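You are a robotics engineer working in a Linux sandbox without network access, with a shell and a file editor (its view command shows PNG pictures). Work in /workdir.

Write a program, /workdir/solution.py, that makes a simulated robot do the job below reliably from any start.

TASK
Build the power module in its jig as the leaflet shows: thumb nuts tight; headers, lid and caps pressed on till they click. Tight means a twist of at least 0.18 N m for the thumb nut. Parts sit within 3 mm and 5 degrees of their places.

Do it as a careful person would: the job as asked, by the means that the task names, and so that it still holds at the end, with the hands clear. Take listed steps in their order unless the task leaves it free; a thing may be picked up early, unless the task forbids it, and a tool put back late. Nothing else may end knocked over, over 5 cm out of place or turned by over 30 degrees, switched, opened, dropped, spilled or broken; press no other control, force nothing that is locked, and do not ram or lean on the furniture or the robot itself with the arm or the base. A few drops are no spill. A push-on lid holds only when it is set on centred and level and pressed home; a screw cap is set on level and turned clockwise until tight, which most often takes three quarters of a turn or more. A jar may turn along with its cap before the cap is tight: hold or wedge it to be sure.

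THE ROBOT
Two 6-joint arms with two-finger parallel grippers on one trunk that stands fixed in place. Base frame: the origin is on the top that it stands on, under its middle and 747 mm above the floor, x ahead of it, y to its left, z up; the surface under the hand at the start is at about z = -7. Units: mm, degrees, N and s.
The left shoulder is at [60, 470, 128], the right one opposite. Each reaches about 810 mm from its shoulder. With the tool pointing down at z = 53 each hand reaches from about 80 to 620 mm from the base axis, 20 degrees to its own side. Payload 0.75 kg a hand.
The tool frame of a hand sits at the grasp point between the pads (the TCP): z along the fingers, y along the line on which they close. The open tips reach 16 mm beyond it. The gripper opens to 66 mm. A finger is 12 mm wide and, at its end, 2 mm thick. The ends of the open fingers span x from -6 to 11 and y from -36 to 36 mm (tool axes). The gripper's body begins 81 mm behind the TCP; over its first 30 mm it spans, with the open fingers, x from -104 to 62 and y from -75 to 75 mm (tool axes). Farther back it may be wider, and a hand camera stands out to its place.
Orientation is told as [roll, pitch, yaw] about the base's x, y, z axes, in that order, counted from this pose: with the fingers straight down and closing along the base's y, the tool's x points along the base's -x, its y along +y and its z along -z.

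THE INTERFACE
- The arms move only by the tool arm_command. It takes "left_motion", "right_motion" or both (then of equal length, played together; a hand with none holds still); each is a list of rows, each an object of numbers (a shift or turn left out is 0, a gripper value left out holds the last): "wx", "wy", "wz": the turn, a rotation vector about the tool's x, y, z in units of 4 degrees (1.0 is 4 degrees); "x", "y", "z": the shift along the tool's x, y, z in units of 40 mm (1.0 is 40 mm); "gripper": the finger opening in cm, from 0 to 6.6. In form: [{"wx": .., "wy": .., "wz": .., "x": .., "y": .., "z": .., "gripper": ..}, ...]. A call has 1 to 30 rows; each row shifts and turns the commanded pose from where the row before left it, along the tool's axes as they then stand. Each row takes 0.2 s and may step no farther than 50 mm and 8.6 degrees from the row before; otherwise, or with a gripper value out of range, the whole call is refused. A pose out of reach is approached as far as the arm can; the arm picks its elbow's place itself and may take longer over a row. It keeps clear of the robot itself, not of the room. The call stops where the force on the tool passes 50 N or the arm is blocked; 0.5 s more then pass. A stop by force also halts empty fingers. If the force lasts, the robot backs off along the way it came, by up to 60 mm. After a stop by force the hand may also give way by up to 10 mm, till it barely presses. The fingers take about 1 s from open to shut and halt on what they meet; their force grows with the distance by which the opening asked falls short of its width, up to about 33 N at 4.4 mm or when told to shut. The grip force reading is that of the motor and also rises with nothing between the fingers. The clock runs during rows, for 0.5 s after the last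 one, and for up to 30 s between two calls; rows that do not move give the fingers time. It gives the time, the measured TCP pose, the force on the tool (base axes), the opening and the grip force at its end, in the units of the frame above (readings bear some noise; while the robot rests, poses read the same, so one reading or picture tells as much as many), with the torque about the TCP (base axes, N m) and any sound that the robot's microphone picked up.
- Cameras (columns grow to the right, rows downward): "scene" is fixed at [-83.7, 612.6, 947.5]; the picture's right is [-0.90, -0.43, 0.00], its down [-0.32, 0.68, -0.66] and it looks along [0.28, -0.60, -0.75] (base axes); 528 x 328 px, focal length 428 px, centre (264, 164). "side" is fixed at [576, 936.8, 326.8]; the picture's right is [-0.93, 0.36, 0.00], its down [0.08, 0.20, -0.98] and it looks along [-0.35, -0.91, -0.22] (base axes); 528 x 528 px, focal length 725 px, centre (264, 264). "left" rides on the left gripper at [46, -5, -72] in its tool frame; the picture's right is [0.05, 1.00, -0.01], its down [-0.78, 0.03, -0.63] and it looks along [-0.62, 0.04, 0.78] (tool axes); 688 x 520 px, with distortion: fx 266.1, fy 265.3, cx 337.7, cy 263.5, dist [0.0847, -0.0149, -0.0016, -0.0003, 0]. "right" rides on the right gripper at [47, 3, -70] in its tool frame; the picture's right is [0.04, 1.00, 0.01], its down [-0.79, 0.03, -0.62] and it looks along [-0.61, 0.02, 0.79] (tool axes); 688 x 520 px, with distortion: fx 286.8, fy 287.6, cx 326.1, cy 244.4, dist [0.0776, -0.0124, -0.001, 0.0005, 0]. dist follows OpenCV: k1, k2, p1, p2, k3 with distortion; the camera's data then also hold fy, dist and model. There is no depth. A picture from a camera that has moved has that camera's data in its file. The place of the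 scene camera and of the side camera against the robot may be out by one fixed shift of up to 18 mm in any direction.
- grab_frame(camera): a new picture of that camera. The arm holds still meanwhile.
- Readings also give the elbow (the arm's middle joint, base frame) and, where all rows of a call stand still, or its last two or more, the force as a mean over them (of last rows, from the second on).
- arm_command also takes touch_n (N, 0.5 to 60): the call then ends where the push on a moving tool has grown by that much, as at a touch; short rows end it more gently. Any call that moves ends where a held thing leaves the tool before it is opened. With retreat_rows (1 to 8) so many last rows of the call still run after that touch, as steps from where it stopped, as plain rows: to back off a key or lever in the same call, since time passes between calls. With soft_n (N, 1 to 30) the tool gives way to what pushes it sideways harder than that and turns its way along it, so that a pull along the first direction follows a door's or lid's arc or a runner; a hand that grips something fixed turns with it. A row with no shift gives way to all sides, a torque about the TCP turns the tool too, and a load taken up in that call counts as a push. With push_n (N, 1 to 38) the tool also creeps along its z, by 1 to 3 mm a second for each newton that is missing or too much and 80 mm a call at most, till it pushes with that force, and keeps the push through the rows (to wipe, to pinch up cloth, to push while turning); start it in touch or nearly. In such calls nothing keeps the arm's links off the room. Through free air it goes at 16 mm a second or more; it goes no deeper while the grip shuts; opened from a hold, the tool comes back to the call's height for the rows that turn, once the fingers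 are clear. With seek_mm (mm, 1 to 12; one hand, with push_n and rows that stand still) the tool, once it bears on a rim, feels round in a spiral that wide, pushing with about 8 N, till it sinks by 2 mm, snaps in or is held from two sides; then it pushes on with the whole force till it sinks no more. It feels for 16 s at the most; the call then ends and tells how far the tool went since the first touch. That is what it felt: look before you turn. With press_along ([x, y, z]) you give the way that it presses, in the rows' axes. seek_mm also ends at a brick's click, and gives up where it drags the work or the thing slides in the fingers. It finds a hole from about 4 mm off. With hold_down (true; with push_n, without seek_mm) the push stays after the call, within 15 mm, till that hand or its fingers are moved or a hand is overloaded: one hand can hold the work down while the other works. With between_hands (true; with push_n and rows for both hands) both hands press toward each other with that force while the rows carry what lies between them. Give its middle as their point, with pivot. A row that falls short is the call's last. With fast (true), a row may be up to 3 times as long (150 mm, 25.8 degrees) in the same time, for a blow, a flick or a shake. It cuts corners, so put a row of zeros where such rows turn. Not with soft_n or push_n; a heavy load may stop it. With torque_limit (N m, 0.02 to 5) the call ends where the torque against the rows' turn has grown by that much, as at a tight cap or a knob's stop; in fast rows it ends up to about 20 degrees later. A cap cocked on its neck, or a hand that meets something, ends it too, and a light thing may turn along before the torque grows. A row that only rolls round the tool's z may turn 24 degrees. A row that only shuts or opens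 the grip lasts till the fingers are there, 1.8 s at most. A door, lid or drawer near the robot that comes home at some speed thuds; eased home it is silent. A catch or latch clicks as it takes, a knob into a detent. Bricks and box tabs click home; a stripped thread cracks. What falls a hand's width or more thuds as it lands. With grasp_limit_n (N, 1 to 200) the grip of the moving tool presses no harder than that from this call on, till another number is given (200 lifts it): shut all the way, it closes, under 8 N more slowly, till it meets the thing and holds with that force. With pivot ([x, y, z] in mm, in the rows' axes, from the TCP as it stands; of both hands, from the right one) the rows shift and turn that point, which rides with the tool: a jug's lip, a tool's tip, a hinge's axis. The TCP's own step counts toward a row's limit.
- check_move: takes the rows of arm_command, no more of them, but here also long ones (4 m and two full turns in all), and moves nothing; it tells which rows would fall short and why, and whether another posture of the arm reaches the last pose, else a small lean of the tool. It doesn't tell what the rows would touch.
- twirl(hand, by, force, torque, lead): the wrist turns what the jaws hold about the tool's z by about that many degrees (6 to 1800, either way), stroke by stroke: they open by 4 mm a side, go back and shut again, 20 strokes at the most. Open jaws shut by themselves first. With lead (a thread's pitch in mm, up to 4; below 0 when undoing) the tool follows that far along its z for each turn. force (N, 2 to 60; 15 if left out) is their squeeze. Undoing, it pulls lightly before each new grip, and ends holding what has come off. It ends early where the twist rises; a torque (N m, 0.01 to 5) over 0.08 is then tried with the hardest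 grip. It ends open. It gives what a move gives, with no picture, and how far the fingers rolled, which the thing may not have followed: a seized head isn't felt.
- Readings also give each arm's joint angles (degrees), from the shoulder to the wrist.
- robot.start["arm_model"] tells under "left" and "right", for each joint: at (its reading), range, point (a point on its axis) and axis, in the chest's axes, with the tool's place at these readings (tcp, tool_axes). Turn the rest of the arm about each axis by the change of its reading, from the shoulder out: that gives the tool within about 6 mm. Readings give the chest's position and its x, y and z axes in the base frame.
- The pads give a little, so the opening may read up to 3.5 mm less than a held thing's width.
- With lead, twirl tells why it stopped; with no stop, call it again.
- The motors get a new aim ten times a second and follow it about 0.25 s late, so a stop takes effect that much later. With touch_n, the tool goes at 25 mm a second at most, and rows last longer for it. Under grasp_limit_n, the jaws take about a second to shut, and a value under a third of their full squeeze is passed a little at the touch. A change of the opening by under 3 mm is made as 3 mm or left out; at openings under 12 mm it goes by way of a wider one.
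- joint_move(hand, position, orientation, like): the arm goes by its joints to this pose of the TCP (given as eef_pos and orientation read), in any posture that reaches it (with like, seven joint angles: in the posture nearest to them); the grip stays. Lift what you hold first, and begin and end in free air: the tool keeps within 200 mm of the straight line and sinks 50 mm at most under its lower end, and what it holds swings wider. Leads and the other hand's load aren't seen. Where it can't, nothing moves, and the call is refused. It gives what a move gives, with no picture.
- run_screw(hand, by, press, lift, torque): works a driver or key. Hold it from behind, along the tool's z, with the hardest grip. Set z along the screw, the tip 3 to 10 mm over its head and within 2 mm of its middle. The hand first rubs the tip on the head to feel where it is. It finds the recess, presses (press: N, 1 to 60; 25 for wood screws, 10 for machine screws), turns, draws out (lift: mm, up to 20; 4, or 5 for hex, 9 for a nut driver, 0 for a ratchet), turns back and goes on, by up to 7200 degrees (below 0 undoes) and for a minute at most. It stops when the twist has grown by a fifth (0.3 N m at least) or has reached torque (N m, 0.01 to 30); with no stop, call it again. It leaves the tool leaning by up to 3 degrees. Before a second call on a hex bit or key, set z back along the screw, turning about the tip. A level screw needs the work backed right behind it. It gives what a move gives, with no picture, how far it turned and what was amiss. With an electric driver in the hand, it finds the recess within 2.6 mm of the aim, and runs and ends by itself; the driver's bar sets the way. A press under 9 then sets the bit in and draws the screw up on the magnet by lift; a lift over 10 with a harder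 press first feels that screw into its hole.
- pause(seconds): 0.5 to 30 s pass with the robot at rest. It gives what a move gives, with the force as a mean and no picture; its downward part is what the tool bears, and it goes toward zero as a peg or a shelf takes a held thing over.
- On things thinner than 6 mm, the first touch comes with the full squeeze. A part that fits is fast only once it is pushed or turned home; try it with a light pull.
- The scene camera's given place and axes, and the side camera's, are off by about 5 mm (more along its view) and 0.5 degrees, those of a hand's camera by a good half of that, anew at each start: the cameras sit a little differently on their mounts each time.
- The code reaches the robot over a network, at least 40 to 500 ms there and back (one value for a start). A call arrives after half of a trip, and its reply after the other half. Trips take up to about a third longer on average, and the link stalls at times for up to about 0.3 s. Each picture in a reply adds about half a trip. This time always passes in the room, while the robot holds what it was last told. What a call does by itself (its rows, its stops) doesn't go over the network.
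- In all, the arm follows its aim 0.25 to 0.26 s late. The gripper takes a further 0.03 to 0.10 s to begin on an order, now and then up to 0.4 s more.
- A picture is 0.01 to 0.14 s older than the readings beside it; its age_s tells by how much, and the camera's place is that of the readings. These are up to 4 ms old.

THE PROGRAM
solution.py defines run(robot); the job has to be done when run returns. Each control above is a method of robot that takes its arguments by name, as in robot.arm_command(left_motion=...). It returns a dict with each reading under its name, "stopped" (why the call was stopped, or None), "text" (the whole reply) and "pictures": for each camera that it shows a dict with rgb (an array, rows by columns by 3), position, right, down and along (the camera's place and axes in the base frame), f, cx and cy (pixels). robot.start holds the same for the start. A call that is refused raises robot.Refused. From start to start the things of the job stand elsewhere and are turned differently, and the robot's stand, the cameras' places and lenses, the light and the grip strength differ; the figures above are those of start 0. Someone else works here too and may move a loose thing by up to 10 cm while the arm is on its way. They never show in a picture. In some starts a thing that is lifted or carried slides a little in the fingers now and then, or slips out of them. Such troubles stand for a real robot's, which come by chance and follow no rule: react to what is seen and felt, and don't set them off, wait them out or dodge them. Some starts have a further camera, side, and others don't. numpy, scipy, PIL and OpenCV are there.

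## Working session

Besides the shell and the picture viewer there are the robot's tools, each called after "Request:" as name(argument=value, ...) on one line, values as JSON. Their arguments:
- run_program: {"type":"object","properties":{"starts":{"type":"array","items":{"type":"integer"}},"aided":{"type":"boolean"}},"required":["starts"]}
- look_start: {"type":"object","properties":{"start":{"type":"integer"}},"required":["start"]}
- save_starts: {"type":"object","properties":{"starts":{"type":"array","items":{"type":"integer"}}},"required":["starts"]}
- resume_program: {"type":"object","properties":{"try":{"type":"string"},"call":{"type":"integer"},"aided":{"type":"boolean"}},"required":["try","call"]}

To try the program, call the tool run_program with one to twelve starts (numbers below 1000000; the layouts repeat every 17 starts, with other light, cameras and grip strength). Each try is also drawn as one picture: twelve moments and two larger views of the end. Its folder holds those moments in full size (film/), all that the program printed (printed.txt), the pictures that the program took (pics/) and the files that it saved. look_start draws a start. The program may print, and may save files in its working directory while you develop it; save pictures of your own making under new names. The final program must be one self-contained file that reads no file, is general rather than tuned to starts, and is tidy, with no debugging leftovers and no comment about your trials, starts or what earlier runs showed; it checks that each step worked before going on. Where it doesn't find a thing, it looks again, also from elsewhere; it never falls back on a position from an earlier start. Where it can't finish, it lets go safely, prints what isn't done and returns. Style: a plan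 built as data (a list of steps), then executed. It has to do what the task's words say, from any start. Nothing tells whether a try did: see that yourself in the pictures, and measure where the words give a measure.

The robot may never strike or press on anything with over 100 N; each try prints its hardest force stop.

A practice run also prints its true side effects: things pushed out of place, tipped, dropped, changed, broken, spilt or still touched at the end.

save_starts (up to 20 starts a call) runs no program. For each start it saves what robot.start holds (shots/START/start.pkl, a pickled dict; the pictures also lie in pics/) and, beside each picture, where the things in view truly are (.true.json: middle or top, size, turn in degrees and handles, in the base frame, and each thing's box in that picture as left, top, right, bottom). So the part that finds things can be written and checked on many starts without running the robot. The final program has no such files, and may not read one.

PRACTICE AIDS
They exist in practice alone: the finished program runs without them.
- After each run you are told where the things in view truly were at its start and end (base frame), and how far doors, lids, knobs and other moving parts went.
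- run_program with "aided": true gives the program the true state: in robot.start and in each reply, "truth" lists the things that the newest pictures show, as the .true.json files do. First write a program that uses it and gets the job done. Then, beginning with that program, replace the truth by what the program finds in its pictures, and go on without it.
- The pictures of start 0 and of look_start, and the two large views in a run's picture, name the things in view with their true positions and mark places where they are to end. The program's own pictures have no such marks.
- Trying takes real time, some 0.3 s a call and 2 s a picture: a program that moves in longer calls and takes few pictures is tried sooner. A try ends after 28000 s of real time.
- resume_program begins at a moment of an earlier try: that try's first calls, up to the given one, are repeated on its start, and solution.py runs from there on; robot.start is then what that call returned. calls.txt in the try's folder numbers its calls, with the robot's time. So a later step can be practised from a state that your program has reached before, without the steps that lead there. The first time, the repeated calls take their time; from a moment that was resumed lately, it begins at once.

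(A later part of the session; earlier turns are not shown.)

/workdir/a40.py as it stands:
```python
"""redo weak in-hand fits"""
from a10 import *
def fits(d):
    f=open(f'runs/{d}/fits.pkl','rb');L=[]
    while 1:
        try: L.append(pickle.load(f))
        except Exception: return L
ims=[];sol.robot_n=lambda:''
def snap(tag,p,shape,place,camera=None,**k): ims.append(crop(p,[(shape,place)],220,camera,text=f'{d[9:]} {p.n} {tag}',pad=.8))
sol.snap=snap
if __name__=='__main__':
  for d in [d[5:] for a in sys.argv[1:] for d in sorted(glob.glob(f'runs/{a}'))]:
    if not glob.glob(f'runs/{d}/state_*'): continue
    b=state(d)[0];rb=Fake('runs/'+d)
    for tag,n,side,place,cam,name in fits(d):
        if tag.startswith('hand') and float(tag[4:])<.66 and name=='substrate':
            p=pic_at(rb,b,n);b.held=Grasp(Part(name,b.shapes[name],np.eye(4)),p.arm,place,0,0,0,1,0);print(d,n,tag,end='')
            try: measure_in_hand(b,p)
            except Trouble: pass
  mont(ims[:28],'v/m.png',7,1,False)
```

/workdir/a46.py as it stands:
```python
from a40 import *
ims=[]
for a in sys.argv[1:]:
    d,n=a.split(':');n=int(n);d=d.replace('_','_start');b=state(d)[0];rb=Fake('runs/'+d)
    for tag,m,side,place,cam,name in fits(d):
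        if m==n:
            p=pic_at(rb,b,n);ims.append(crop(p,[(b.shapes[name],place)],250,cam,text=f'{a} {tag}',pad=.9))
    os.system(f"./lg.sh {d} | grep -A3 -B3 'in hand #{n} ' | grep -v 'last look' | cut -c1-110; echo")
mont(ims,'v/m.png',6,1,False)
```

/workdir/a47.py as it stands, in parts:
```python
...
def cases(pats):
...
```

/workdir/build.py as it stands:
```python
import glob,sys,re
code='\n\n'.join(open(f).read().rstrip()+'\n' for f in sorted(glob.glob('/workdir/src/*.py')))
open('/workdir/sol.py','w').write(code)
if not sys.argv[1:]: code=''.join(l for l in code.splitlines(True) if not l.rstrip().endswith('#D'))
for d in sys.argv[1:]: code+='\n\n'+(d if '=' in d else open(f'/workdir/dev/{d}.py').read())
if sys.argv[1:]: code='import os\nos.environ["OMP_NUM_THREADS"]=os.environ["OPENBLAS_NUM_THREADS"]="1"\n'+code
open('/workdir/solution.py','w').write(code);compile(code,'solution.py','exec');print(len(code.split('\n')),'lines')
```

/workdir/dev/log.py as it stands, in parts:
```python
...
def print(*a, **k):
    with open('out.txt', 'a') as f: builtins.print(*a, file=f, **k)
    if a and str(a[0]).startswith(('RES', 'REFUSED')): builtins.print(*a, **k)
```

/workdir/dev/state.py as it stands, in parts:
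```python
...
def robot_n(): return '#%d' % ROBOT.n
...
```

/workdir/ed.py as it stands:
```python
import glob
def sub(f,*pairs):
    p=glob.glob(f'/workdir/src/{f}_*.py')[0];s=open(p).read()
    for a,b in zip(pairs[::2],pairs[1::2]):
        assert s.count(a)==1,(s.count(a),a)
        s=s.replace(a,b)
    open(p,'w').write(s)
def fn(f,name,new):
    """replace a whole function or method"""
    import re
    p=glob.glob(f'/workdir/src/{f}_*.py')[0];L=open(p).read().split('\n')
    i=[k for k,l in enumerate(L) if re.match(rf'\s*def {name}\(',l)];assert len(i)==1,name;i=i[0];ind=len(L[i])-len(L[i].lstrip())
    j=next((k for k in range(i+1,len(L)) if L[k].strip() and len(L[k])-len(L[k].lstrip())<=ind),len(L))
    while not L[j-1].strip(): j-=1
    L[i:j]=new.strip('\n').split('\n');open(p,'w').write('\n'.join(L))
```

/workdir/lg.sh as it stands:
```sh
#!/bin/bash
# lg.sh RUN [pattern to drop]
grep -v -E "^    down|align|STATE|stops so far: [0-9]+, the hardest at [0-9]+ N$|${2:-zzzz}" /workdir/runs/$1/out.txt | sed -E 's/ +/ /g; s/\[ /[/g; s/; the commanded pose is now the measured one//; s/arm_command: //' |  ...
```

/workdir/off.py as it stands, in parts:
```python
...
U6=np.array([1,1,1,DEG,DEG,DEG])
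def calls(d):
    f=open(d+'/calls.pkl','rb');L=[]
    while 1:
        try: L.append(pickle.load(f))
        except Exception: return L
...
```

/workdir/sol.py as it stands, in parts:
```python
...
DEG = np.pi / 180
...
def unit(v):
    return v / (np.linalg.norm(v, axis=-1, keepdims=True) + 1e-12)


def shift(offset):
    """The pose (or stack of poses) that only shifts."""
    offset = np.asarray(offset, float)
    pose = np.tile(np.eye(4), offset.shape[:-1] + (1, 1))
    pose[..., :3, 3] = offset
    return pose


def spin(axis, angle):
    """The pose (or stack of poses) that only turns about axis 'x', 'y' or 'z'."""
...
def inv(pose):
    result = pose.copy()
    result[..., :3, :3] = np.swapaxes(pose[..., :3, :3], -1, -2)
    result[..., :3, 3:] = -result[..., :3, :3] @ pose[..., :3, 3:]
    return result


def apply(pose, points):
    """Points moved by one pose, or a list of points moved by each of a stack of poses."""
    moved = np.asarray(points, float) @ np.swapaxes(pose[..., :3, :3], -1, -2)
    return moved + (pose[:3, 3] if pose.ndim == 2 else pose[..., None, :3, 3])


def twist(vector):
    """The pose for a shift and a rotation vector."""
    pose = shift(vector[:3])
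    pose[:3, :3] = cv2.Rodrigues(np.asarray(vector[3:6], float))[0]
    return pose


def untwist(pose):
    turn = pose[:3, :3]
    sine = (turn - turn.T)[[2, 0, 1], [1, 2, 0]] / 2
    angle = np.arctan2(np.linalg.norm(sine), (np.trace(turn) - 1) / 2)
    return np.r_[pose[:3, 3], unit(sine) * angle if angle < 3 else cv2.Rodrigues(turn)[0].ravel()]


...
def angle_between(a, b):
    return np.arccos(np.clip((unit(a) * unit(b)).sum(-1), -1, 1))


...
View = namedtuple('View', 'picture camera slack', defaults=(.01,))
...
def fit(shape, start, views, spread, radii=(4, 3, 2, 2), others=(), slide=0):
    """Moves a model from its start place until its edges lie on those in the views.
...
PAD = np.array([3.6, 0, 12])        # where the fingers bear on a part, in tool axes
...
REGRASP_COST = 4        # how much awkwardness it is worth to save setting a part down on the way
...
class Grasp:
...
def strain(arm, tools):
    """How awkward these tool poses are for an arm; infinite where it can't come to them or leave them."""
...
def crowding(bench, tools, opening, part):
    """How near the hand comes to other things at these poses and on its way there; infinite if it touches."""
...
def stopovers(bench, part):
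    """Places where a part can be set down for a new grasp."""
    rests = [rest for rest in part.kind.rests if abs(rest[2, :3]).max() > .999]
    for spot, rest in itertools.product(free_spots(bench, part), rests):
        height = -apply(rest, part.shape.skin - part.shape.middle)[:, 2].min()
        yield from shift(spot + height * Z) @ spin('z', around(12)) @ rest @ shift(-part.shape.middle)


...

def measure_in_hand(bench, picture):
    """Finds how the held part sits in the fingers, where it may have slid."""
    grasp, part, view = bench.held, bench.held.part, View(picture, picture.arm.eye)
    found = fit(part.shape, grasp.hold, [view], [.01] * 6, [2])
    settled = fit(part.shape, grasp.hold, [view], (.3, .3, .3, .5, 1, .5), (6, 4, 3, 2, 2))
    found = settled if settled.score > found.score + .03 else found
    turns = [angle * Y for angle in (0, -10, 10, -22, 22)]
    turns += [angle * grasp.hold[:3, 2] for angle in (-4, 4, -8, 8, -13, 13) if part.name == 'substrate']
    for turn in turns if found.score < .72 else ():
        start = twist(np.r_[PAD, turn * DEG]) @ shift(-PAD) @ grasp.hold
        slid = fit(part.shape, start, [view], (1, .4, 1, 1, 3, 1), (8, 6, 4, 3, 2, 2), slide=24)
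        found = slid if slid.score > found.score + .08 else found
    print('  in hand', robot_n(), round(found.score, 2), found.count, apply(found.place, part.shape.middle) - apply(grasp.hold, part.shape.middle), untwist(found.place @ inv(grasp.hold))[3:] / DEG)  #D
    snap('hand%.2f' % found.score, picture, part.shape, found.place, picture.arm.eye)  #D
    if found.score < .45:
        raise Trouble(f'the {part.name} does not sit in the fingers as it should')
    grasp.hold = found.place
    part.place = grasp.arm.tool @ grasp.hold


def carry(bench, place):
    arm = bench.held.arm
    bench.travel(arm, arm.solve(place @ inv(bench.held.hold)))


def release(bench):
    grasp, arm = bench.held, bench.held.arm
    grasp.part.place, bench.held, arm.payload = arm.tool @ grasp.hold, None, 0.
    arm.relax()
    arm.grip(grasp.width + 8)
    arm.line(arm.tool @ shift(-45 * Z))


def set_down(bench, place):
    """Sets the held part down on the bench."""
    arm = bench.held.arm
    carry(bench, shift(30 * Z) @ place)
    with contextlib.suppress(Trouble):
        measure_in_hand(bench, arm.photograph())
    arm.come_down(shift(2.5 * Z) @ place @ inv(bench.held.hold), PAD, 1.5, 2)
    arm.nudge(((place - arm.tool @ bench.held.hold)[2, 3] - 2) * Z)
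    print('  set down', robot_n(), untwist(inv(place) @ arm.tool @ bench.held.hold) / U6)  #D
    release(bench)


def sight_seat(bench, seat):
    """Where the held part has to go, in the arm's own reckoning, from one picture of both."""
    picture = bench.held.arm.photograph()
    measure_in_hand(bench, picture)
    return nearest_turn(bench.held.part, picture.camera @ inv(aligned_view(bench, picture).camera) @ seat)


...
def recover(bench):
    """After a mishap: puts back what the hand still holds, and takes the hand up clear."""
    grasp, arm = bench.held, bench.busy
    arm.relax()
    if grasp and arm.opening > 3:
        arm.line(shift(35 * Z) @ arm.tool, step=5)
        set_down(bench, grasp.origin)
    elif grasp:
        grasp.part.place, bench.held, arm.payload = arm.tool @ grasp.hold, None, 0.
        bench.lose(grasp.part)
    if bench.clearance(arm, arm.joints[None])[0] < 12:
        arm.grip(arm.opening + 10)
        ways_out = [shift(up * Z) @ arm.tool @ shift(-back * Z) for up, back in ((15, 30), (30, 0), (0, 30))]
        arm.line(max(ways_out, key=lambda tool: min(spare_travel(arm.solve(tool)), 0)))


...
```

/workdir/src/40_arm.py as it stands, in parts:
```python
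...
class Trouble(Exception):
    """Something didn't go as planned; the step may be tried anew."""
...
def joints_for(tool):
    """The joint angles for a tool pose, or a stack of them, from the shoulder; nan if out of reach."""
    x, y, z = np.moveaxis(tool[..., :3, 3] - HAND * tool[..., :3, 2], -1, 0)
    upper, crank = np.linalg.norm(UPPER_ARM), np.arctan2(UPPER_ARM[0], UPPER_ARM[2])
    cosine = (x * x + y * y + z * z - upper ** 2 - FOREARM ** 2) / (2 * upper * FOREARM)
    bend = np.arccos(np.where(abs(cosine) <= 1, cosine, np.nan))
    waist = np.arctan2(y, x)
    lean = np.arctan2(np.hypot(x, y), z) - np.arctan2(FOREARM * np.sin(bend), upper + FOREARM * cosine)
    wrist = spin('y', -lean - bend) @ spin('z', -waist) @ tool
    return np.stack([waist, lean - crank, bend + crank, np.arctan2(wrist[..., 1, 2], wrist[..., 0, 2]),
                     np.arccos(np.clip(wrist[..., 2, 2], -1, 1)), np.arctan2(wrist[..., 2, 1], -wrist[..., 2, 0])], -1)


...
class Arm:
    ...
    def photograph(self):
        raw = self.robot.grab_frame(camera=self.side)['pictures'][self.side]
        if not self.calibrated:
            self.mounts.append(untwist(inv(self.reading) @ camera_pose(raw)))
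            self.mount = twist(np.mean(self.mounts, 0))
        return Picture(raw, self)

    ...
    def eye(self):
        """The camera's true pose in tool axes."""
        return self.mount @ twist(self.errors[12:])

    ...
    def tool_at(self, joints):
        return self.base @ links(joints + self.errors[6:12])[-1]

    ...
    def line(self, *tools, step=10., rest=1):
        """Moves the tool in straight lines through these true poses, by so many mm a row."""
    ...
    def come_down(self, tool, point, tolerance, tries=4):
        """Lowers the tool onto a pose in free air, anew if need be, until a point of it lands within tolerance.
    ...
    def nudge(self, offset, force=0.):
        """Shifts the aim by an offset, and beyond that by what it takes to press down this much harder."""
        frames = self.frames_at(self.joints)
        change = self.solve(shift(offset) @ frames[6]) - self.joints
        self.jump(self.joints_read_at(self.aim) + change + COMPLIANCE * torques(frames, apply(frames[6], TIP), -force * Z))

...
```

```bash
cd /workdir && cp -r src src_bak_0900 && cat > /tmp/e1.py <<'E'
from ed import *
sub(40,"np.where(abs(cosine) <= 1, cosine, np.nan)","np.where(abs(cosine) < 1.05, np.clip(cosine, -1, 1), np.nan)")
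fn(85,'measure_in_hand','''def slide_between(hold, other):
    """By how many mm at the pads, and by how many degrees, two holds differ."""
    change = untwist(shift(-PAD) @ other @ inv(hold) @ shift(PAD))
    return np.linalg.norm(change[:3]), np.linalg.norm(change[3:]) / DEG


def fit_in_hand(grasp, pictures):
    """Fits the held part to the pictures; it counts as slid only where that fits clearly better."""
    def merit(slid):
        return slid.score * np.sqrt(min(slid.count / (found.count + 1e-9), 1)) - slide_between(grasp.hold, slid.place)[1] / 300

    shape, views = grasp.part.shape, [View(picture, grasp.arm.eye) for picture in pictures]
    found = fit(shape, grasp.hold, views, [.01] * 6, [2])
    settled = fit(shape, grasp.hold, views, (.3, .3, .3, .5, 1, .5), (6, 4, 3, 2, 2))
    found = settled if settled.score > found.score + .03 else found
    if found.score > .72:
        return found
    slides = [(0, angle * Y) for angle in (0, -8, 8, -16, 16, -25, 25, -35, 35, -48, 48)] + [(depth, 0 * Y) for depth in (-4, 4, 8)]
    slides += [(0, angle * grasp.hold[:3, 2]) for angle in (-4, 4, -8, 8, -13, 13) if grasp.part.name == 'substrate']
    starts = [twist(np.r_[PAD + depth * Z, turn * DEG]) @ shift(-PAD) @ grasp.hold for depth, turn in slides]
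    best = max((fit(shape, start, views, (1, .4, 1, 1, 3, 1), (8, 6, 4, 3, 2, 2), slide=slide)
                for start in starts for slide in (0, 24)), key=merit)
    return best if merit(best) > found.score + .07 else found


def measure_in_hand(bench):
    """Finds how the held part sits in the fingers, if in doubt against a second background; gives the first picture."""
    grasp, arm = bench.held, bench.held.arm
    picture = arm.photograph()
    found = fit_in_hand(grasp, [picture])
    if found.score < .6 or np.greater(slide_between(grasp.hold, found.place), (4, 8)).any():
        print('  doubt in hand', round(found.score, 2), slide_between(grasp.hold, found.place))  #D
        above = shift(20 * Z) @ arm.tool
        arm.line(above, shift([-12, 12 * arm.sign, 0]) @ above, rest=2)
        found = fit_in_hand(grasp, [picture, arm.photograph()])
        arm.line(above)
    print('  in hand #%d' % picture.n, round(found.score, 2), found.count, apply(found.place, grasp.part.shape.middle) - apply(grasp.hold, grasp.part.shape.middle), untwist(found.place @ inv(grasp.hold))[3:] / DEG)  #D
    snap('hand%.2f' % found.score, picture, grasp.part.shape, found.place, picture.arm.eye)  #D
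    if found.score < .48:
        raise Trouble(f'the {grasp.part.name} does not sit in the fingers as it should')
    swung = slide_between(grasp.hold, found.place)[1]
    grasp.hold, grasp.part.place = found.place, arm.tool @ found.place
    if swung > 13:
        raise Trouble(f'the {grasp.part.name} has swung round in the fingers')
    return picture
''')
fn(85,'set_down','''def easiest_rest(bench, place):
    """This place, unless the held part can better be set down elsewhere as it now sits in the fingers."""
    grasp = bench.held
    places = np.array([place, *stopovers(bench, grasp.part)])
    tools = places @ inv(grasp.hold)
    costs = strain(grasp.arm, tools) + REGRASP_COST * (np.arange(len(places)) > 0)
    costs += REGRASP_COST * angle_between(places[:, 2, :3], place[2, :3])
    usable = np.isfinite(costs)
    costs[usable] += crowding(bench, tools[usable], grasp.width + 8, grasp.part)
    return places[costs.argmin()]


def set_down(bench, place):
    """Sets the held part down on the bench."""
    arm = bench.held.arm
    carry(bench, shift(30 * Z) @ place)
    try:
        measure_in_hand(bench)
    except Trouble:
        if arm.opening < 3:
            raise
        place = easiest_rest(bench, place)
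        carry(bench, shift(30 * Z) @ place)
    arm.come_down(shift(2.5 * Z) @ place @ inv(bench.held.hold), PAD, 1.5, 2)
    arm.nudge(((place - arm.tool @ bench.held.hold)[2, 3] - 2) * Z)
    print('  set down', robot_n(), untwist(inv(place) @ arm.tool @ bench.held.hold) / U6)  #D
    release(bench)
''')
sub(85,'''    picture = bench.held.arm.photograph()
    measure_in_hand(bench, picture)
''','''    picture = measure_in_hand(bench)
''','set_down(bench, grasp.origin)','set_down(bench, easiest_rest(bench, grasp.origin))')
E
PYTHONPATH=. python3 /tmp/e1.py && python3 build.py log state main "DEV.update(tries=6)"
cat > a48.py <<'E'
from a47 import *
prev={}
for d,n,b,part,hold,p,old in cases(sys.argv[1:]):
    g=Grasp(part,p.arm,hold,0,0,0,1,0);t0=time.time();f=fit_in_hand(g,[p])
    s=slide_between(old,f.place)
    if s[0]>1.5 or s[1]>4 or f.score<.6: print(d,n,part.name,'%.2f'%f.score,'new',untwist(shift(-PAD)@f.place@inv(hold)@shift(PAD))/U6,'old',np.array(slide_between(hold,old)),'%.1fs'%(time.time()-t0))
    if d=='025_start41' and n==511: prev=g,p
    elif d=='025_start41' and n>511: f=fit_in_hand(prev[0],[prev[1],p]);print('  pair',f.score,untwist(shift(-PAD)@f.place@inv(prev[0].hold)@shift(PAD))/U6)
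E
(python3 a48.py '025_*' '019_*' > /tmp/o1.txt & python3 a48.py '024_*' '022_*' > /tmp/o2.txt; wait; cat /tmp/o1.txt /tmp/o2.txt | sed 's/  */ /g')
grep -h -B1 -A1 'left the tool' runs/02[45]*/out.txt | grep -v RES | head -0; python3 - <<'E'
from off import *
for d in ('025_start1011','025_start46','024_start49','024_start23'):
    L=calls('runs/'+d)
    for n,c in enumerate(L):
        if 'left the tool' in (c[2].get('stopped') or ''): print(d,n,[(L[k][0][:5],L[k][2].get('right_grip_width')) for k in range(n-1,n+3)],c[2]['right_eef_pos'])
E
```

```text
2155 lines
025_start39 752 green header 0.66 new [ 4.35 -0.34 -4.09 -0.69 -2.08 0.35] old [3.12 2.54] 0.2s
025_start39 761 green header 0.72 new [-0.22 0.02 0.24 -0.03 2.71 -0.12] old [2.29 4.08] 0.2s
025_start39 771 green header 0.72 new [-1.48 -0.34 2.85 0.1 0.27 -0.87] old [0.28 0.91] 0.2s
025_start39 781 green header 0.73 new [-1.72 -0.6 3.14 -0.18 -0.11 -0.25] old [0. 0.] 0.2s
025_start39 900 cap 0.54 new [-0.25 -0.08 -0.27 -0.04 0.57 -0. ] old [0.37 0.57] 0.2s
025_start39 952 cap 0.56 new [ 0.47 -0.14 -0.01 0.19 -0.46 -0.02] old [0.5 0.53] 0.2s
025_start41 511 substrate 0.57 new [ 6.01 3.08 3.23 -4.68 2.4 0.34] old [7.47 5.33] 0.3s
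025_start41 528 substrate 0.52 new [ 7.62 0.33 3.94 -0.29 -5.9 0.49] old [6.02 1.19] 0.3s
 pair 0.2927066695518228 [ 0.41 0.16 0.58 0.35 -1.62 0.1 ]
025_start41 547 substrate 0.57 new [ 5.55 1.22 5.82 -2.47 3.36 -1.2 ] old [8.09 4.17] 0.4s
 pair 0.5683316983810144 [ -2.31 0.06 -0.39 0.56 -27.64 2.69]
025_start45 179 nut 0.71 new [-2.42 0. 3.55 0.01 -0.64 0.04] old [0.3 0.37] 0.2s
025_start46 156 housing 0.54 new [ 1.77 0.31 2.61 1.2 -0.36 0.29] old [2.87 1.4 ] 0.5s
025_start48 108 plate 0.91 new [-0.77 0.15 4.47 -0.41 0.42 0.27] old [2.96 1.52] 0.3s
025_start50 645 green header 0.83 new [ 0.57 0.09 -1.73 -0.43 -9.6 0.01] old [1.74 5.36] 0.2s
019_start11 685 green header 0.76 new [ 1.03 -0.31 -2.86 0.36 0.54 -0.29] old [0.21 2. ] 0.2s
019_start16 923 yellow header 0.89 new [ 1.6 0.05 -1.3 -0.09 -17.59 0.17] old [1.61 9.96] 0.2s
019_start17 354 housing 0.92 new [-1.92 0. 5.12 0.16 -0.76 0.06] old [0.81 1.6 ] 0.4s
019_start17 368 housing 0.93 new [-2. 0.58 4.56 0.54 0.39 0.27] old [0.44 1.16] 0.4s
019_start17 385 housing 0.94 new [-1.78 0.67 3.64 0.14 -6.56 -0.44] old [0.65 1.53] 0.4s
019_start17 894 green header 0.67 new [-0.82 0.1 -0.76 -0.12 -0.31 0.21] old [ 6. 20.17] 0.2s
019_start7 460 substrate 0.92 new [-0.49 0.3 0.63 0.22 -3.37 5.01] old [0.35 1.88] 0.3s
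024_start23 610 blue header 0.65 new [-0. -0. -0. 0. -0. -0.] old [ 5.44 22.01] 0.2s
024_start31 481 substrate 0.76 new [-4.25 -0.28 5.67 0.99 -1.76 -0.46] old [0.26 0.84] 0.3s
024_start31 592 blue header 0.58 new [ 1.51 0.03 0.53 0.04 0.59 -0.21] old [1.57 0.68] 0.2s
024_start31 638 green header 0.58 new [-0.64 0.14 -0.28 -0.01 0.96 -0.02] old [0.72 0.99] 0.2s
024_start31 836 cap 0.58 new [-0.2 0.06 -0.3 -0.05 -0.28 0.01] old [0.36 0.28] 0.2s
024_start38 603 blue header 0.71 new [ 2.66 -0.06 -2.96 0.22 1.22 -0.63] old [1.39 2.55] 0.2s
024_start42 153 housing 0.93 new [ 0.07 -0.02 6.32 0.13 0.02 0.06] old [1.09 0.55] 0.5s
024_start42 157 housing 0.94 new [ 0.22 -0.01 9.08 0.01 -0.01 0.03] old [6.19 1.88] 0.5s
024_start43 765 yellow header 0.64 new [-0.27 0.24 -0.25 0.09 -0.15 0.03] old [ 4.67 20.7 ] 0.2s
024_start49 795 lid 0.33 new [ 2.35 -0.45 -3.31 -0.94 0.26 1.71] old [1.02 8.69] 0.4s
024_start51 194 nut 0.60 new [-0. 0. 0. -0. 0. 0.] old [0. 0.] 0.3s
024_start51 743 green header 0.61 new [-0.34 -0.08 -0.1 -0.08 0.05 0.09] old [ 4.68 21.88] 0.2s
024_start51 834 yellow header 0.71 new [-1.04 0.06 -0.57 -0.03 0.43 -0.08] old [ 3.57 24.72] 0.2s
022_start22 100 plate 0.93 new [-1.2 0.23 6.47 -0.24 0.32 -0.15] old [4.04 1.6 ] 0.4s
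022_start22 545 substrate 0.81 new [-3.94 -0.35 5.6 1.43 -0.81 -4.1 ] old [0. 0.] 0.3s
022_start22 551 substrate 0.84 new [-0.13 0.17 0.16 -0.3 -0.04 -6.54] old [0.23 0.48] 0.3s
022_start22 557 substrate 0.83 new [ 0.06 -0.16 0.17 0.01 -0.44 -6.55] old [0.17 0.36] 0.3s
022_start22 567 substrate 0.82 new [-0.11 -0.05 0.03 0.12 0.2 -6.44] old [0. 0.] 0.3s
022_start22 577 substrate 0.84 new [ 0.14 -0.09 -0.17 0.05 -0.39 -5.83] old [0. 0.] 0.3s
022_start22 583 substrate 0.76 new [ 0.13 -0.06 -0.27 -0.12 -0.65 -6.78] old [0.13 0.63] 0.3s
022_start22 597 substrate 0.82 new [ 0.27 -0.21 -0.61 0.03 -1.89 -6.6 ] old [1.15 4.18] 0.4s
022_start22 611 substrate 0.85 new [ 0.41 0. -0.18 0.59 -0.6 -9.8 ] old [0.48 0.49] 0.4s
022_start22 637 substrate 0.84 new [-3.95 -0.36 4.87 1.63 -1.27 0.31] old [0.26 0.37] 0.4s
022_start22 908 green header 0.64 new [ 0. 0. 0. 0. 0. -0.] old [ 5.64 21.21] 0.2s
022_start30 1007 cap 0.56 new [ 0.45 0.07 0.06 -0.01 0.1 -0.01] old [0.46 0.13] 0.2s
022_start34 219 nut 0.59 new [-0.15 0.09 0.07 0. 0.27 0.05] old [0.21 0.31] 0.3s
022_start34 867 green header 0.64 new [-0.05 0.05 -0.24 0.02 -0.18 0.06] old [ 4.83 23.51] 0.2s
022_start35 594 blue header 0.48 new [-0. 0. 0. 0. 0. -0.] old [0. 0.] 0.2s
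025_start1011 172 [('arm_c', 24.6), ('arm_c', 0.0), ('joint', 0.0), ('arm_c', 0.0)] [322.4, 104.9, 90.4]
025_start1011 590 [('arm_c', 10.4), ('arm_c', 0.0), ('joint', 0.0), ('arm_c', 65.9)] [310.3, -309.8, 83.2]
025_start46 203 [('arm_c', 24.8), ('arm_c', 0.0), ('joint', 0.0), ('arm_c', 66.0)] [343.8, -380.4, 59.7]
024_start49 826 [('arm_c', 39.8), ('arm_c', 0.0), ('joint', 0.0), ('arm_c', 0.0)] [296.7, 63.6, 117.6]
024_start23 322 [('arm_c', 23.4), ('arm_c', 0.0), ('joint', 0.0), ('arm_c', 66.0)] [489.5, -260.4, 53.6]
```

```bash
cd /workdir && cat > a49.py <<'E'
from a47 import *
W={'025_start39':[752],'025_start45':[687],'024_start28':[704],'022_start22':[933,100],'025_start48':[108],'024_start49':[111],'019_start17':[333,354],'022_start35':[136],'025_start52':[150],'019_start11':[415],'019_start12':[699],'019_start16':[578,923],'024_start42':[153],'024_start31':[592],'025_start46':[578],'025_start50':[645]}
for d,n,b,part,hold,p,old in cases(list(W)):
    if n in W[d]:
        g=Grasp(part,p.arm,hold,0,0,0,1,0);f=fit_in_hand(g,[p]);T=p.arm.tool_at(p.joints)
        print(d,n,part.name,'%.2f'%f.score,untwist(shift(-PAD)@f.place@inv(hold)@shift(PAD))/U6,'down',-T[2,:3],'ray',unit(apply(hold,part.shape.middle)-p.arm.eye[:3,3]))
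E
python3 a49.py | sed 's/  */ /g'; ./lg.sh 025_start39 | grep -A26 -B3 'in hand #752' | cut -c1-110; ./lg.sh 022_start22 | grep -A8 'in hand #933' | cut -c1-110;  ./lg.sh 025_start45 | grep -A5 'in hand #687' | cut -c1-110; ./lg.sh 024_start28 | grep -A5 'in hand #704' | cut -c1-110
```

```text
025_start39 752 green header 0.66 [ 4.35 -0.34 -4.09 -0.69 -2.08 0.35] down [ 0.7 -0. 0.71] ray [-0.38 -0.07 0.92]
025_start45 687 yellow header 0.78 [ 1.34 0.17 2.33 -0.27 2.81 0.6 ] down [0.5 0.01 0.87] ray [-0.43 0.02 0.9 ]
024_start28 704 yellow header 0.78 [ 1.66 0.37 3.62 -0.42 3.83 0.08] down [0.5 0. 0.87] ray [-0.48 0.02 0.88]
022_start22 100 plate 0.93 [-1.2 0.23 6.47 -0.24 0.32 -0.15] down [ 0.01 -0. 1. ] ray [-0.47 -0.03 0.88]
022_start22 933 green header 0.73 [ 2.49 0.13 0.91 -0.43 -1.6 0.47] down [0.7 0.01 0.71] ray [-0.47 -0.06 0.88]
025_start48 108 plate 0.91 [-0.77 0.15 4.47 -0.41 0.42 0.27] down [-0. 0. 1.] ray [-0.51 0.04 0.86]
024_start49 111 plate 0.93 [-1.39 0.24 2.89 0.04 -0.07 -0.19] down [0. 0. 1.] ray [-0.5 -0. 0.87]
019_start17 333 housing 0.94 [-0.33 -0.05 2.88 -0.24 -0.37 0.12] down [-0.14 0. 0.99] ray [-0.5 -0. 0.87]
019_start17 354 housing 0.92 [-1.92 0. 5.12 0.16 -0.76 0.06] down [-0.16 0.01 0.99] ray [-0.49 -0. 0.87]
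022_start35 136 housing 0.94 [-0.02 0.12 5.64 -0.15 -0.3 -0.2 ] down [ 0. -0. 1.] ray [-0.48 0. 0.88]
025_start52 150 housing 0.91 [-0.4 0.27 3. -0.29 0.07 0.16] down [0. 0. 1.] ray [-0.47 0.04 0.88]
019_start11 415 substrate 0.86 [-0.03 0.06 2.97 0.67 2.43 3.04] down [0.13 0.01 0.99] ray [-0.48 -0.04 0.88]
019_start12 699 yellow header 0.86 [-0.32 -0.18 2.51 0.11 -5.56 0.1 ] down [ 0.71 -0. 0.7 ] ray [-0.43 0. 0.9 ]
019_start16 578 nut 0.76 [ 0.74 -0.11 1.18 -0.04 -2.46 0.02] down [0.71 0.01 0.71] ray [-0.38 -0.03 0.93]
019_start16 923 yellow header 0.89 [ 1.6 0.05 -1.3 -0.09 -17.59 0.17] down [-0.26 0. 0.96] ray [-0.45 0.06 0.89]
024_start42 153 housing 0.93 [ 0.07 -0.02 6.32 0.13 0.02 0.06] down [ 0.01 -0.01 1. ] ray [-0.49 0.03 0.87]
024_start31 592 blue header 0.58 [ 1.51 0.03 0.53 0.04 0.59 -0.21] down [ 0.86 -0.01 0.5 ] ray [-0.45 0.02 0.89]
025_start46 578 substrate 0.92 [ 0.12 0.08 1.29 -0.5 0.65 -3.74] down [0.01 0.01 1. ] ray [-0.53 -0.04 0.84]
025_start50 645 green header 0.83 [ 0.57 0.09 -1.73 -0.43 -9.6 0.01] down [-0.25 0. 0.97] ray [-0.43 -0.06 0.9 ]
 grasp right 12.3 True leans [45, 45] [325.61 -199.42 7.38] [257.34 -53.89 35.31]
 last look #742 0.81 [-0.01 -0.25 -0.03 0.03 -0.12 -0.09]
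 gripped #749 16.8 of 17.9 22.7 [-0.06 -2.21 -0.31 0.84 0.29 -0.87]
 in hand #752 0.65 61 [2.51 -0.13 -1.24] [-0.7 -2.43 0.26]
 at #757 [1.1 0.01 7.6 -0.16 0.1 0.51] [-3.2, -1.3, 9.4] 2.4
 at #758 [0.85 -0.95 7.86 -0.56 0.03 0.39] [-3.7, -3.3, 12.4] 7.7
 in hand #761 0.79 61 [1.44 0.54 -2.29] [-0.09 4.07 0.29]
 at #768 [1.15 -1.6 8.99 -0.38 0.27 0.65] [-0.7, 0.6, 7.6] 3.7
 in hand #771 0.64 60 [0.18 0.18 -0.11] [0.28 0.71 -0.5 ]
 at #778 [-0.23 -2.62 8.75 -0.5 0.09 0.21] [-0.4, -0.6, 7.4] 3.9
 in hand #781 0.62 60 [-0. 0. -0.] [0. 0. -0.]
 at #786 [1.05 -1.03 8.52 -0.4 0.02 0.38] [-1.4, 0.4, 6.8] 3.2
 in hand #789 0.71 62 [-1.43 -0.6 2.43] [0.06 -0.81 -0.16]
 at #794 [1.06 -0.23 7.15 -0.11 0.35 0.21] [-3.2, -0.2, 6.5] 1.8
 at #795 [1.17 -0.58 7.13 -0.61 0.16 0.24] [-5.5, -3.0, 14.0] 6.8
 in hand #798 0.72 62 [-0.03 -0.02 0.11] [-0.03 1.15 -0.03]
 at #803 [-0.07 -0.21 7. -0.06 0.31 0.54] [-1.2, 1.4, 6.0] 1.7
 at #804 [0.05 0.11 1.66 0.05 0.3 0.54] [-2.2, 0.0, 5.4] 1.3
 seat green header #812 0.78 151 [0.18 0.24 1.53 0.64 -0.41 1.05]
== 14 press home the green header (34.5, -20.4, 12.4)
 press #819 [-0.11 0.62 -0.45] [1.8, 5.5, 13.0]
 press #820 [-0.14 0.65 -0.56] [2.7, 5.6, 17.2]
 press #821 [-0.16 0.57 -0.56] [0.5, 3.9, 18.6]
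 #822 joint_move: heard: snap
 press #822 [-0.26 0.16 -1.75] [-0.8, 0.7, 21.7]
 seat green header #829 0.79 133 [0.01 0.3 0.48 0.41 -0.12 0.53]
== 15 set in the lid (0, 6.2, 13.2)
 inspect lid #834 0.77 2 [0.48 -0. 0.51 0.12 0.22 -0.07]
 grasp left 5.3 True leans [0, 0] [268.12 123.63 4.46] [273.99 -14.28 46.36]
 last look #836 0.72 [-0.34 -0.34 0.84 -0.75 0.74 0.05]
 in hand #933 0.73 62 [2.5 0.27 0.57] [-0.33 -2.23 0.03]
 at #944 [-0.03 0.11 5.06 -0.1 0.4 0.22] [0.1, 1.7, 3.8] 0.6
 at #945 [0.21 0.1 1.46 -0.2 0.33 0.3 ] [-1.6, 1.0, 6.5] 2.0
 seat green header #953 0.82 152 [0.06 -0.24 1.19 -0.3 -0.02 1.53]
== 14 press home the green header (34.5, -20.4, 12.4)
 #962 joint_move: heard: snap
 press #962 [0.82 -0.46 -1.34] [0.3, 0.7, 8.3]
 seat green header #969 0.87 146 [-0.15 -0.09 0.14 -0.18 0.51 1.85]
== 15 set in the lid (0, 6.2, 13.2)
 in hand #687 0.77 60 [1.6 0.2 2.22] [-0.29 2.7 0.62]
 at #692 [0.37 -0.19 5.65 0.07 0.15 0.34] [0.3, 2.1, 3.7] -0.2
 at #693 [0.19 0.56 1.09 0.28 0.11 0.16] [0.0, 1.6, 4.5] 0.3
 seat yellow header #701 0.91 138 [-0.41 0.31 1.35 -0.09 0.28 -0. ]
== 12 press home the yellow header (0.0, -20.4, 12.4)
 press #709 [0.17 -0.45 -0.25] [-1.4, -2.7, 10.1]
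 in hand #704 0.77 62 [2.23 0.42 3.05] [-0.32 3.39 0.16]
 at #709 [0.31 0.73 5.53 0.06 -0.1 0.03] [1.2, 2.6, 3.2] -0.2
 at #710 [0.38 0.57 1.05 0.04 -0.1 0.09] [0.6, 2.3, 5.6] 0.3
 seat yellow header #718 0.9 136 [0.05 0.33 2.11 -0.21 0.23 -0.62]
== 12 press home the yellow header (0.0, -20.4, 12.4)
 press #726 [0.09 -0. -0.97] [0.2, 3.1, 8.4]
```

```bash
cd /workdir && cat > /tmp/e1.py <<'E'
from ed import *
fn(85,'fit_in_hand','''def fit_in_hand(grasp, pictures):
    """Fits the held part to the pictures; it counts as slid down or swung only where that fits clearly better."""
    def merit(slid):
        change = untwist(slid.place @ inv(hold))
        unlikely = np.linalg.norm(change / [35, 15, 150, 2, 5, 3])
        return slid.score * np.sqrt(min(slid.count / (found.count + 1e-9), 1)) - unlikely

    down = -grasp.arm.tool_at(pictures[0].joints)[2, :3]
    plumb = spin('y', -np.arctan2(down[0], down[2])) @ shift(-PAD)
    shape, hold = grasp.part.shape, plumb @ grasp.hold
    views = [View(picture, plumb @ grasp.arm.eye) for picture in pictures]
    found = fit(shape, hold, views, [.01] * 6, [2])
    settled = fit(shape, hold, views, (.3, .3, .3, .5, 1, .5), (6, 4, 3, 2, 2))
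    found = settled if settled.score > found.score + .03 else found
    if found.score < .72:
        turns = [angle * Y for angle in (0, -8, 8, -16, 16, -25, 25, -35, 35, -48, 48)]
        turns += [angle * hold[:3, 2] for angle in (-4, 4, -8, 8, -13, 13) if grasp.part.name == 'substrate']
        slides = [twist(np.r_[0, 0, 0, turn * DEG]) for turn in turns] + [shift(depth * Z) for depth in (-3, 4, 8)]
        best = max((fit(shape, slide @ hold, views, (.4, .4, 1, 1, 3, 1), (8, 6, 4, 3, 2, 2), slide=reach)
                    for slide in slides for reach in (0, 24)), key=merit)
        found = best if merit(best) > found.score + .05 else found
    return found._replace(place=inv(plumb) @ found.place)
''')
E
PYTHONPATH=. python3 /tmp/e1.py && python3 build.py log state main "DEV.update(tries=6)"; sed -i 's/or f.score<.6:/or f.score<.55:/' a48.py
(python3 a48.py '025_*' '019_*' > /tmp/o1.txt & python3 a48.py '024_*' '022_*' > /tmp/o2.txt; wait; cat /tmp/o1.txt /tmp/o2.txt | sed 's/  */ /g')
```

```text
2160 lines
025_start39 752 green header 0.65 new [ 1.26 -0.22 1.97 -0.24 1.87 0.28] old [3.12 2.54] 0.2s
025_start39 761 green header 0.71 new [-0.23 0.02 0.26 -0.01 2.74 -0.14] old [2.29 4.08] 0.2s
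025_start39 789 green header 0.62 new [-0. 0. -0. 0. 0. -0.] old [2.79 0.83] 0.2s
025_start39 900 cap 0.54 new [-0.25 -0.08 -0.27 -0.04 0.57 -0. ] old [0.37 0.57] 0.2s
025_start41 511 substrate 0.62 new [ -0.55 0. -2.36 1.09 -25.09 3.91] old [7.47 5.33] 0.3s
025_start41 528 substrate 0.50 new [ 1.12 0.81 10.63 -2.41 4.08 -0.03] old [6.02 1.19] 0.3s
 pair 0.5013762456944876 [ -0.8 0.24 -1.98 -0.79 -27.2 4.12]
025_start41 547 substrate 0.54 new [ 1.38 0.9 13.61 -2.75 3.5 -0.31] old [8.09 4.17] 0.4s
 pair 0.5467577028600316 [ -0.51 0.45 -2.54 -1. -27.02 4.03]
025_start46 156 housing 0.54 new [ 1.73 0.35 2.63 1.06 -0.38 0.31] old [2.87 1.4 ] 0.4s
025_start48 108 plate 0.91 new [-0.32 0.13 4.41 -0.38 0.25 0.29] old [2.96 1.52] 0.3s
025_start50 645 green header 0.83 new [ 0.56 0.1 -1.73 -0.42 -9.44 -0. ] old [1.74 5.36] 0.2s
019_start16 923 yellow header 0.64 new [ 0.53 0.02 0.62 -0.13 -1.23 0.27] old [1.61 9.96] 0.2s
019_start17 354 housing 0.92 new [-1.92 0. 5.14 0.18 -0.76 0.06] old [0.81 1.6 ] 0.4s
019_start17 368 housing 0.93 new [-2. 0.58 4.56 0.55 0.38 0.27] old [0.44 1.16] 0.4s
019_start17 385 housing 0.94 new [-1.77 0.67 3.62 0.13 -6.55 -0.45] old [0.65 1.53] 0.4s
019_start17 894 green header 0.67 new [-0.82 0.1 -0.76 -0.12 -0.31 0.21] old [ 6. 20.17] 0.2s
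019_start7 460 substrate 0.92 new [-0.61 0.29 0.9 0.29 -3.25 4.63] old [0.35 1.88] 0.3s
024_start23 610 blue header 0.65 new [-0. -0. -0. 0. -0. -0.] old [ 5.44 22.01] 0.2s
024_start42 153 housing 0.93 new [ 0.07 -0.02 6.32 0.12 0.02 0.06] old [1.09 0.55] 0.5s
024_start42 157 housing 0.94 new [ 0.22 -0.01 9.08 0.01 -0. 0.03] old [6.19 1.88] 0.5s
024_start42 376 nut 0.66 new [ 0.88 0.05 -0.13 -0.05 1.15 0.09] old [2.41 1.24] 0.3s
024_start43 765 yellow header 0.64 new [-0.27 0.24 -0.25 0.09 -0.15 0.03] old [ 4.67 20.7 ] 0.2s
024_start49 795 lid 0.32 new [-0.73 -0.53 -3.14 0.45 0.24 1.52] old [1.02 8.69] 0.3s
024_start51 743 green header 0.61 new [-0.34 -0.08 -0.1 -0.08 0.05 0.09] old [ 4.68 21.88] 0.2s
024_start51 834 yellow header 0.71 new [-1.04 0.06 -0.57 -0.03 0.43 -0.08] old [ 3.57 24.72] 0.2s
022_start19 330 nut 0.55 new [ 0.24 -0.17 0.23 -0.11 0.23 0.19] old [3. 0.77] 0.2s
022_start21 346 nut 0.65 new [ 0.17 0.03 -0.23 0.02 1.16 -0.02] old [1.78 0.14] 0.2s
022_start22 100 plate 0.91 new [-0.76 0.22 6.41 -0.27 0.16 -0.14] old [4.04 1.6 ] 0.3s
022_start22 244 nut 0.62 new [ 0. -0. -0. -0. -0. 0.] old [2.26 1.03] 0.2s
022_start22 545 substrate 0.76 new [-0.09 0.04 0.37 0.12 0.15 -5.62] old [0. 0.] 0.3s
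022_start22 551 substrate 0.84 new [-0.09 0.16 0.1 -0.32 -0.08 -6.53] old [0.23 0.48] 0.3s
022_start22 557 substrate 0.84 new [ 0.06 -0.16 0.18 0. -0.43 -6.54] old [0.17 0.36] 0.3s
022_start22 567 substrate 0.82 new [-0.07 -0.05 -0.05 0.11 0.16 -6.43] old [0. 0.] 0.3s
022_start22 577 substrate 0.84 new [ 0.09 -0.08 -0.12 0.06 -0.33 -5.83] old [0. 0.] 0.3s
022_start22 583 substrate 0.76 new [ 0.11 -0.06 -0.24 -0.12 -0.63 -6.8 ] old [0.13 0.63] 0.3s
022_start22 597 substrate 0.83 new [ 0.22 -0.21 -0.54 0.04 -1.83 -6.6 ] old [1.15 4.18] 0.3s
022_start22 611 substrate 0.85 new [ 0.4 -0.03 -0.18 0.7 -0.6 -9.82] old [0.48 0.49] 0.3s
022_start22 908 green header 0.64 new [ 0. 0. 0. 0. 0. -0.] old [ 5.64 21.21] 0.2s
022_start26 342 nut 0.58 new [ 0.18 -0.22 -0.23 0.2 1.61 -0.35] old [2.31 0.48] 0.3s
022_start34 867 green header 0.64 new [-0.05 0.05 -0.24 0.02 -0.18 0.06] old [ 4.83 23.51] 0.2s
022_start35 594 blue header 0.48 new [-0. 0. 0. 0. 0. -0.] old [0. 0.] 0.2s
```

```bash
cd /workdir && sed -i 's/250,cam/400,cam/; s/pad=.9/pad=.65/; /os.system/d' a46.py && python3 a46.py 024_49:795 024_49:799 025_46:156 019_16:923
```

```text
(no output)
```

View /workdir/v/m.png

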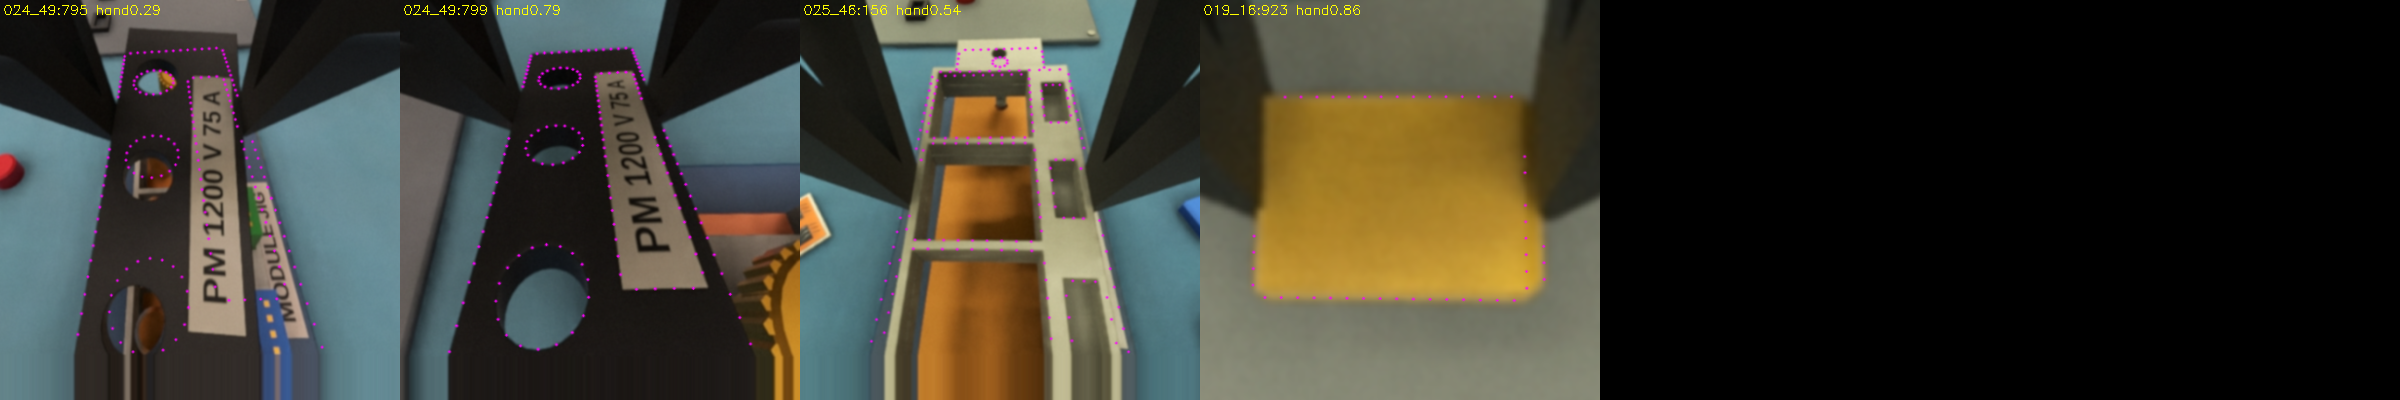

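```bash
cd /workdir && cat > /tmp/e1.py <<'E'
from ed import *
sub(85,'''        turns = [angle * Y for angle in (0, -8, 8, -16, 16, -25, 25, -35, 35, -48, 48)]
        turns += [angle * hold[:3, 2] for angle in (-4, 4, -8, 8, -13, 13) if grasp.part.name == 'substrate']
        slides = [twist(np.r_[0, 0, 0, turn * DEG]) for turn in turns] + [shift(depth * Z) for depth in (-3, 4, 8)]
        best = max((fit(shape, slide @ hold, views, (.4, .4, 1, 1, 3, 1), (8, 6, 4, 3, 2, 2), slide=reach)
                    for slide in slides for reach in (0, 24)), key=merit)
''','''        turns = [angle * Y for angle in range(-48, 49, 6)]
        turns += [angle * hold[:3, 2] for angle in (-4, 4, -8, 8, -13, 13) if grasp.part.name == 'substrate']
        best = max((fit(shape, twist(np.r_[depth * Z, turn * DEG]) @ hold, views, (.4, .4, 1, 1, 3, 1), (8, 6, 4, 3, 2, 2), slide=reach)
                    for turn in turns for depth, reach in ((0, 24), (-3, 0), (0, 0), (3, 0), (6, 0), (9, 0))), key=merit)
''')
E
PYTHONPATH=. python3 /tmp/e1.py && python3 build.py log state main "DEV.update(tries=6)"
(python3 a48.py '025_*' '019_*' > /tmp/o1.txt & python3 a48.py '024_*' '022_*' > /tmp/o2.txt; wait; cat /tmp/o1.txt /tmp/o2.txt | sed 's/  */ /g' | grep -v '022_start22 ... sub\|019_start17 ... hou')
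```

```text
2159 lines
025_start39 752 green header 0.65 new [ 1.41 -0.19 1.65 -0.35 1.46 0.09] old [3.12 2.54] 0.6s
025_start39 761 green header 0.71 new [-0.23 0.02 0.26 -0.01 2.74 -0.14] old [2.29 4.08] 0.6s
025_start39 789 green header 0.62 new [-0. 0. -0. 0. 0. -0.] old [2.79 0.83] 0.6s
025_start39 900 cap 0.54 new [-0.25 -0.08 -0.27 -0.04 0.57 -0. ] old [0.37 0.57] 0.6s
025_start41 511 substrate 0.63 new [ -0.91 0.36 -2.51 -0.28 -27.48 1.06] old [7.47 5.33] 0.9s
025_start41 528 substrate 0.46 new [ 0.82 0.24 2.52 -2.8 13.4 0.23] old [6.02 1.19] 0.9s
 pair 0.2912985734545583 [ 0.4 0.15 0.59 0.36 -1.6 0.1 ]
025_start41 547 substrate 0.44 new [ 0.19 0.21 5.64 -0.02 15.28 2. ] old [8.09 4.17] 1.0s
 pair 0.5457060446136108 [ 0.09 0.02 -2.96 1.2 -25.46 4.29]
025_start46 156 housing 0.89 new [-0.43 -0.01 5.75 0.46 -5.07 -0.28] old [2.87 1.4 ] 1.1s
025_start48 108 plate 0.91 new [-0.53 0.14 4.45 -0.41 0.33 0.28] old [2.96 1.52] 0.8s
019_start17 894 green header 0.67 new [-0.82 0.1 -0.76 -0.12 -0.31 0.21] old [ 6. 20.17] 0.7s
019_start7 460 substrate 0.92 new [-0.52 0.29 0.74 0.28 -3.33 4.65] old [0.35 1.88] 1.2s
024_start23 610 blue header 0.65 new [-0. -0. -0. 0. -0. -0.] old [ 5.44 22.01] 0.6s
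024_start31 592 blue header 0.61 new [ 1.14 0.03 0.87 -0.02 5.59 -0.61] old [1.57 0.68] 0.6s
024_start42 153 housing 0.93 new [ 0.07 -0.02 6.32 0.13 0.02 0.05] old [1.09 0.55] 1.1s
024_start42 157 housing 0.94 new [ 0.22 -0.01 9.08 0.01 -0. 0.03] old [6.19 1.88] 1.1s
024_start42 376 nut 0.66 new [ 0.88 0.05 -0.13 -0.05 1.15 0.09] old [2.41 1.24] 0.8s
024_start43 765 yellow header 0.64 new [-0.27 0.24 -0.25 0.09 -0.15 0.03] old [ 4.67 20.7 ] 0.6s
024_start49 795 lid 0.32 new [-0.73 -0.53 -3.14 0.45 0.24 1.52] old [1.02 8.69] 0.9s
024_start51 743 green header 0.61 new [-0.34 -0.08 -0.1 -0.08 0.05 0.09] old [ 4.68 21.88] 0.6s
024_start51 834 yellow header 0.71 new [-1.04 0.06 -0.57 -0.03 0.43 -0.08] old [ 3.57 24.72] 0.7s
022_start21 346 nut 0.65 new [ 0.17 0.03 -0.23 0.02 1.16 -0.02] old [1.78 0.14] 1.1s
022_start22 100 plate 0.91 new [-0.74 0.22 6.42 -0.29 0.15 -0.15] old [4.04 1.6 ] 1.1s
022_start22 244 nut 0.62 new [ 0. -0. -0. -0. -0. 0.] old [2.26 1.03] 1.1s
022_start22 908 green header 0.64 new [ 0. 0. 0. 0. 0. -0.] old [ 5.64 21.21] 0.7s
022_start26 342 nut 0.58 new [ 0.18 -0.22 -0.23 0.2 1.61 -0.35] old [2.31 0.48] 0.9s
022_start34 867 green header 0.64 new [-0.05 0.05 -0.24 0.02 -0.18 0.06] old [ 4.83 23.51] 0.6s
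022_start35 594 blue header 0.48 new [-0. 0. 0. 0. 0. -0.] old [0. 0.] 0.6s
```

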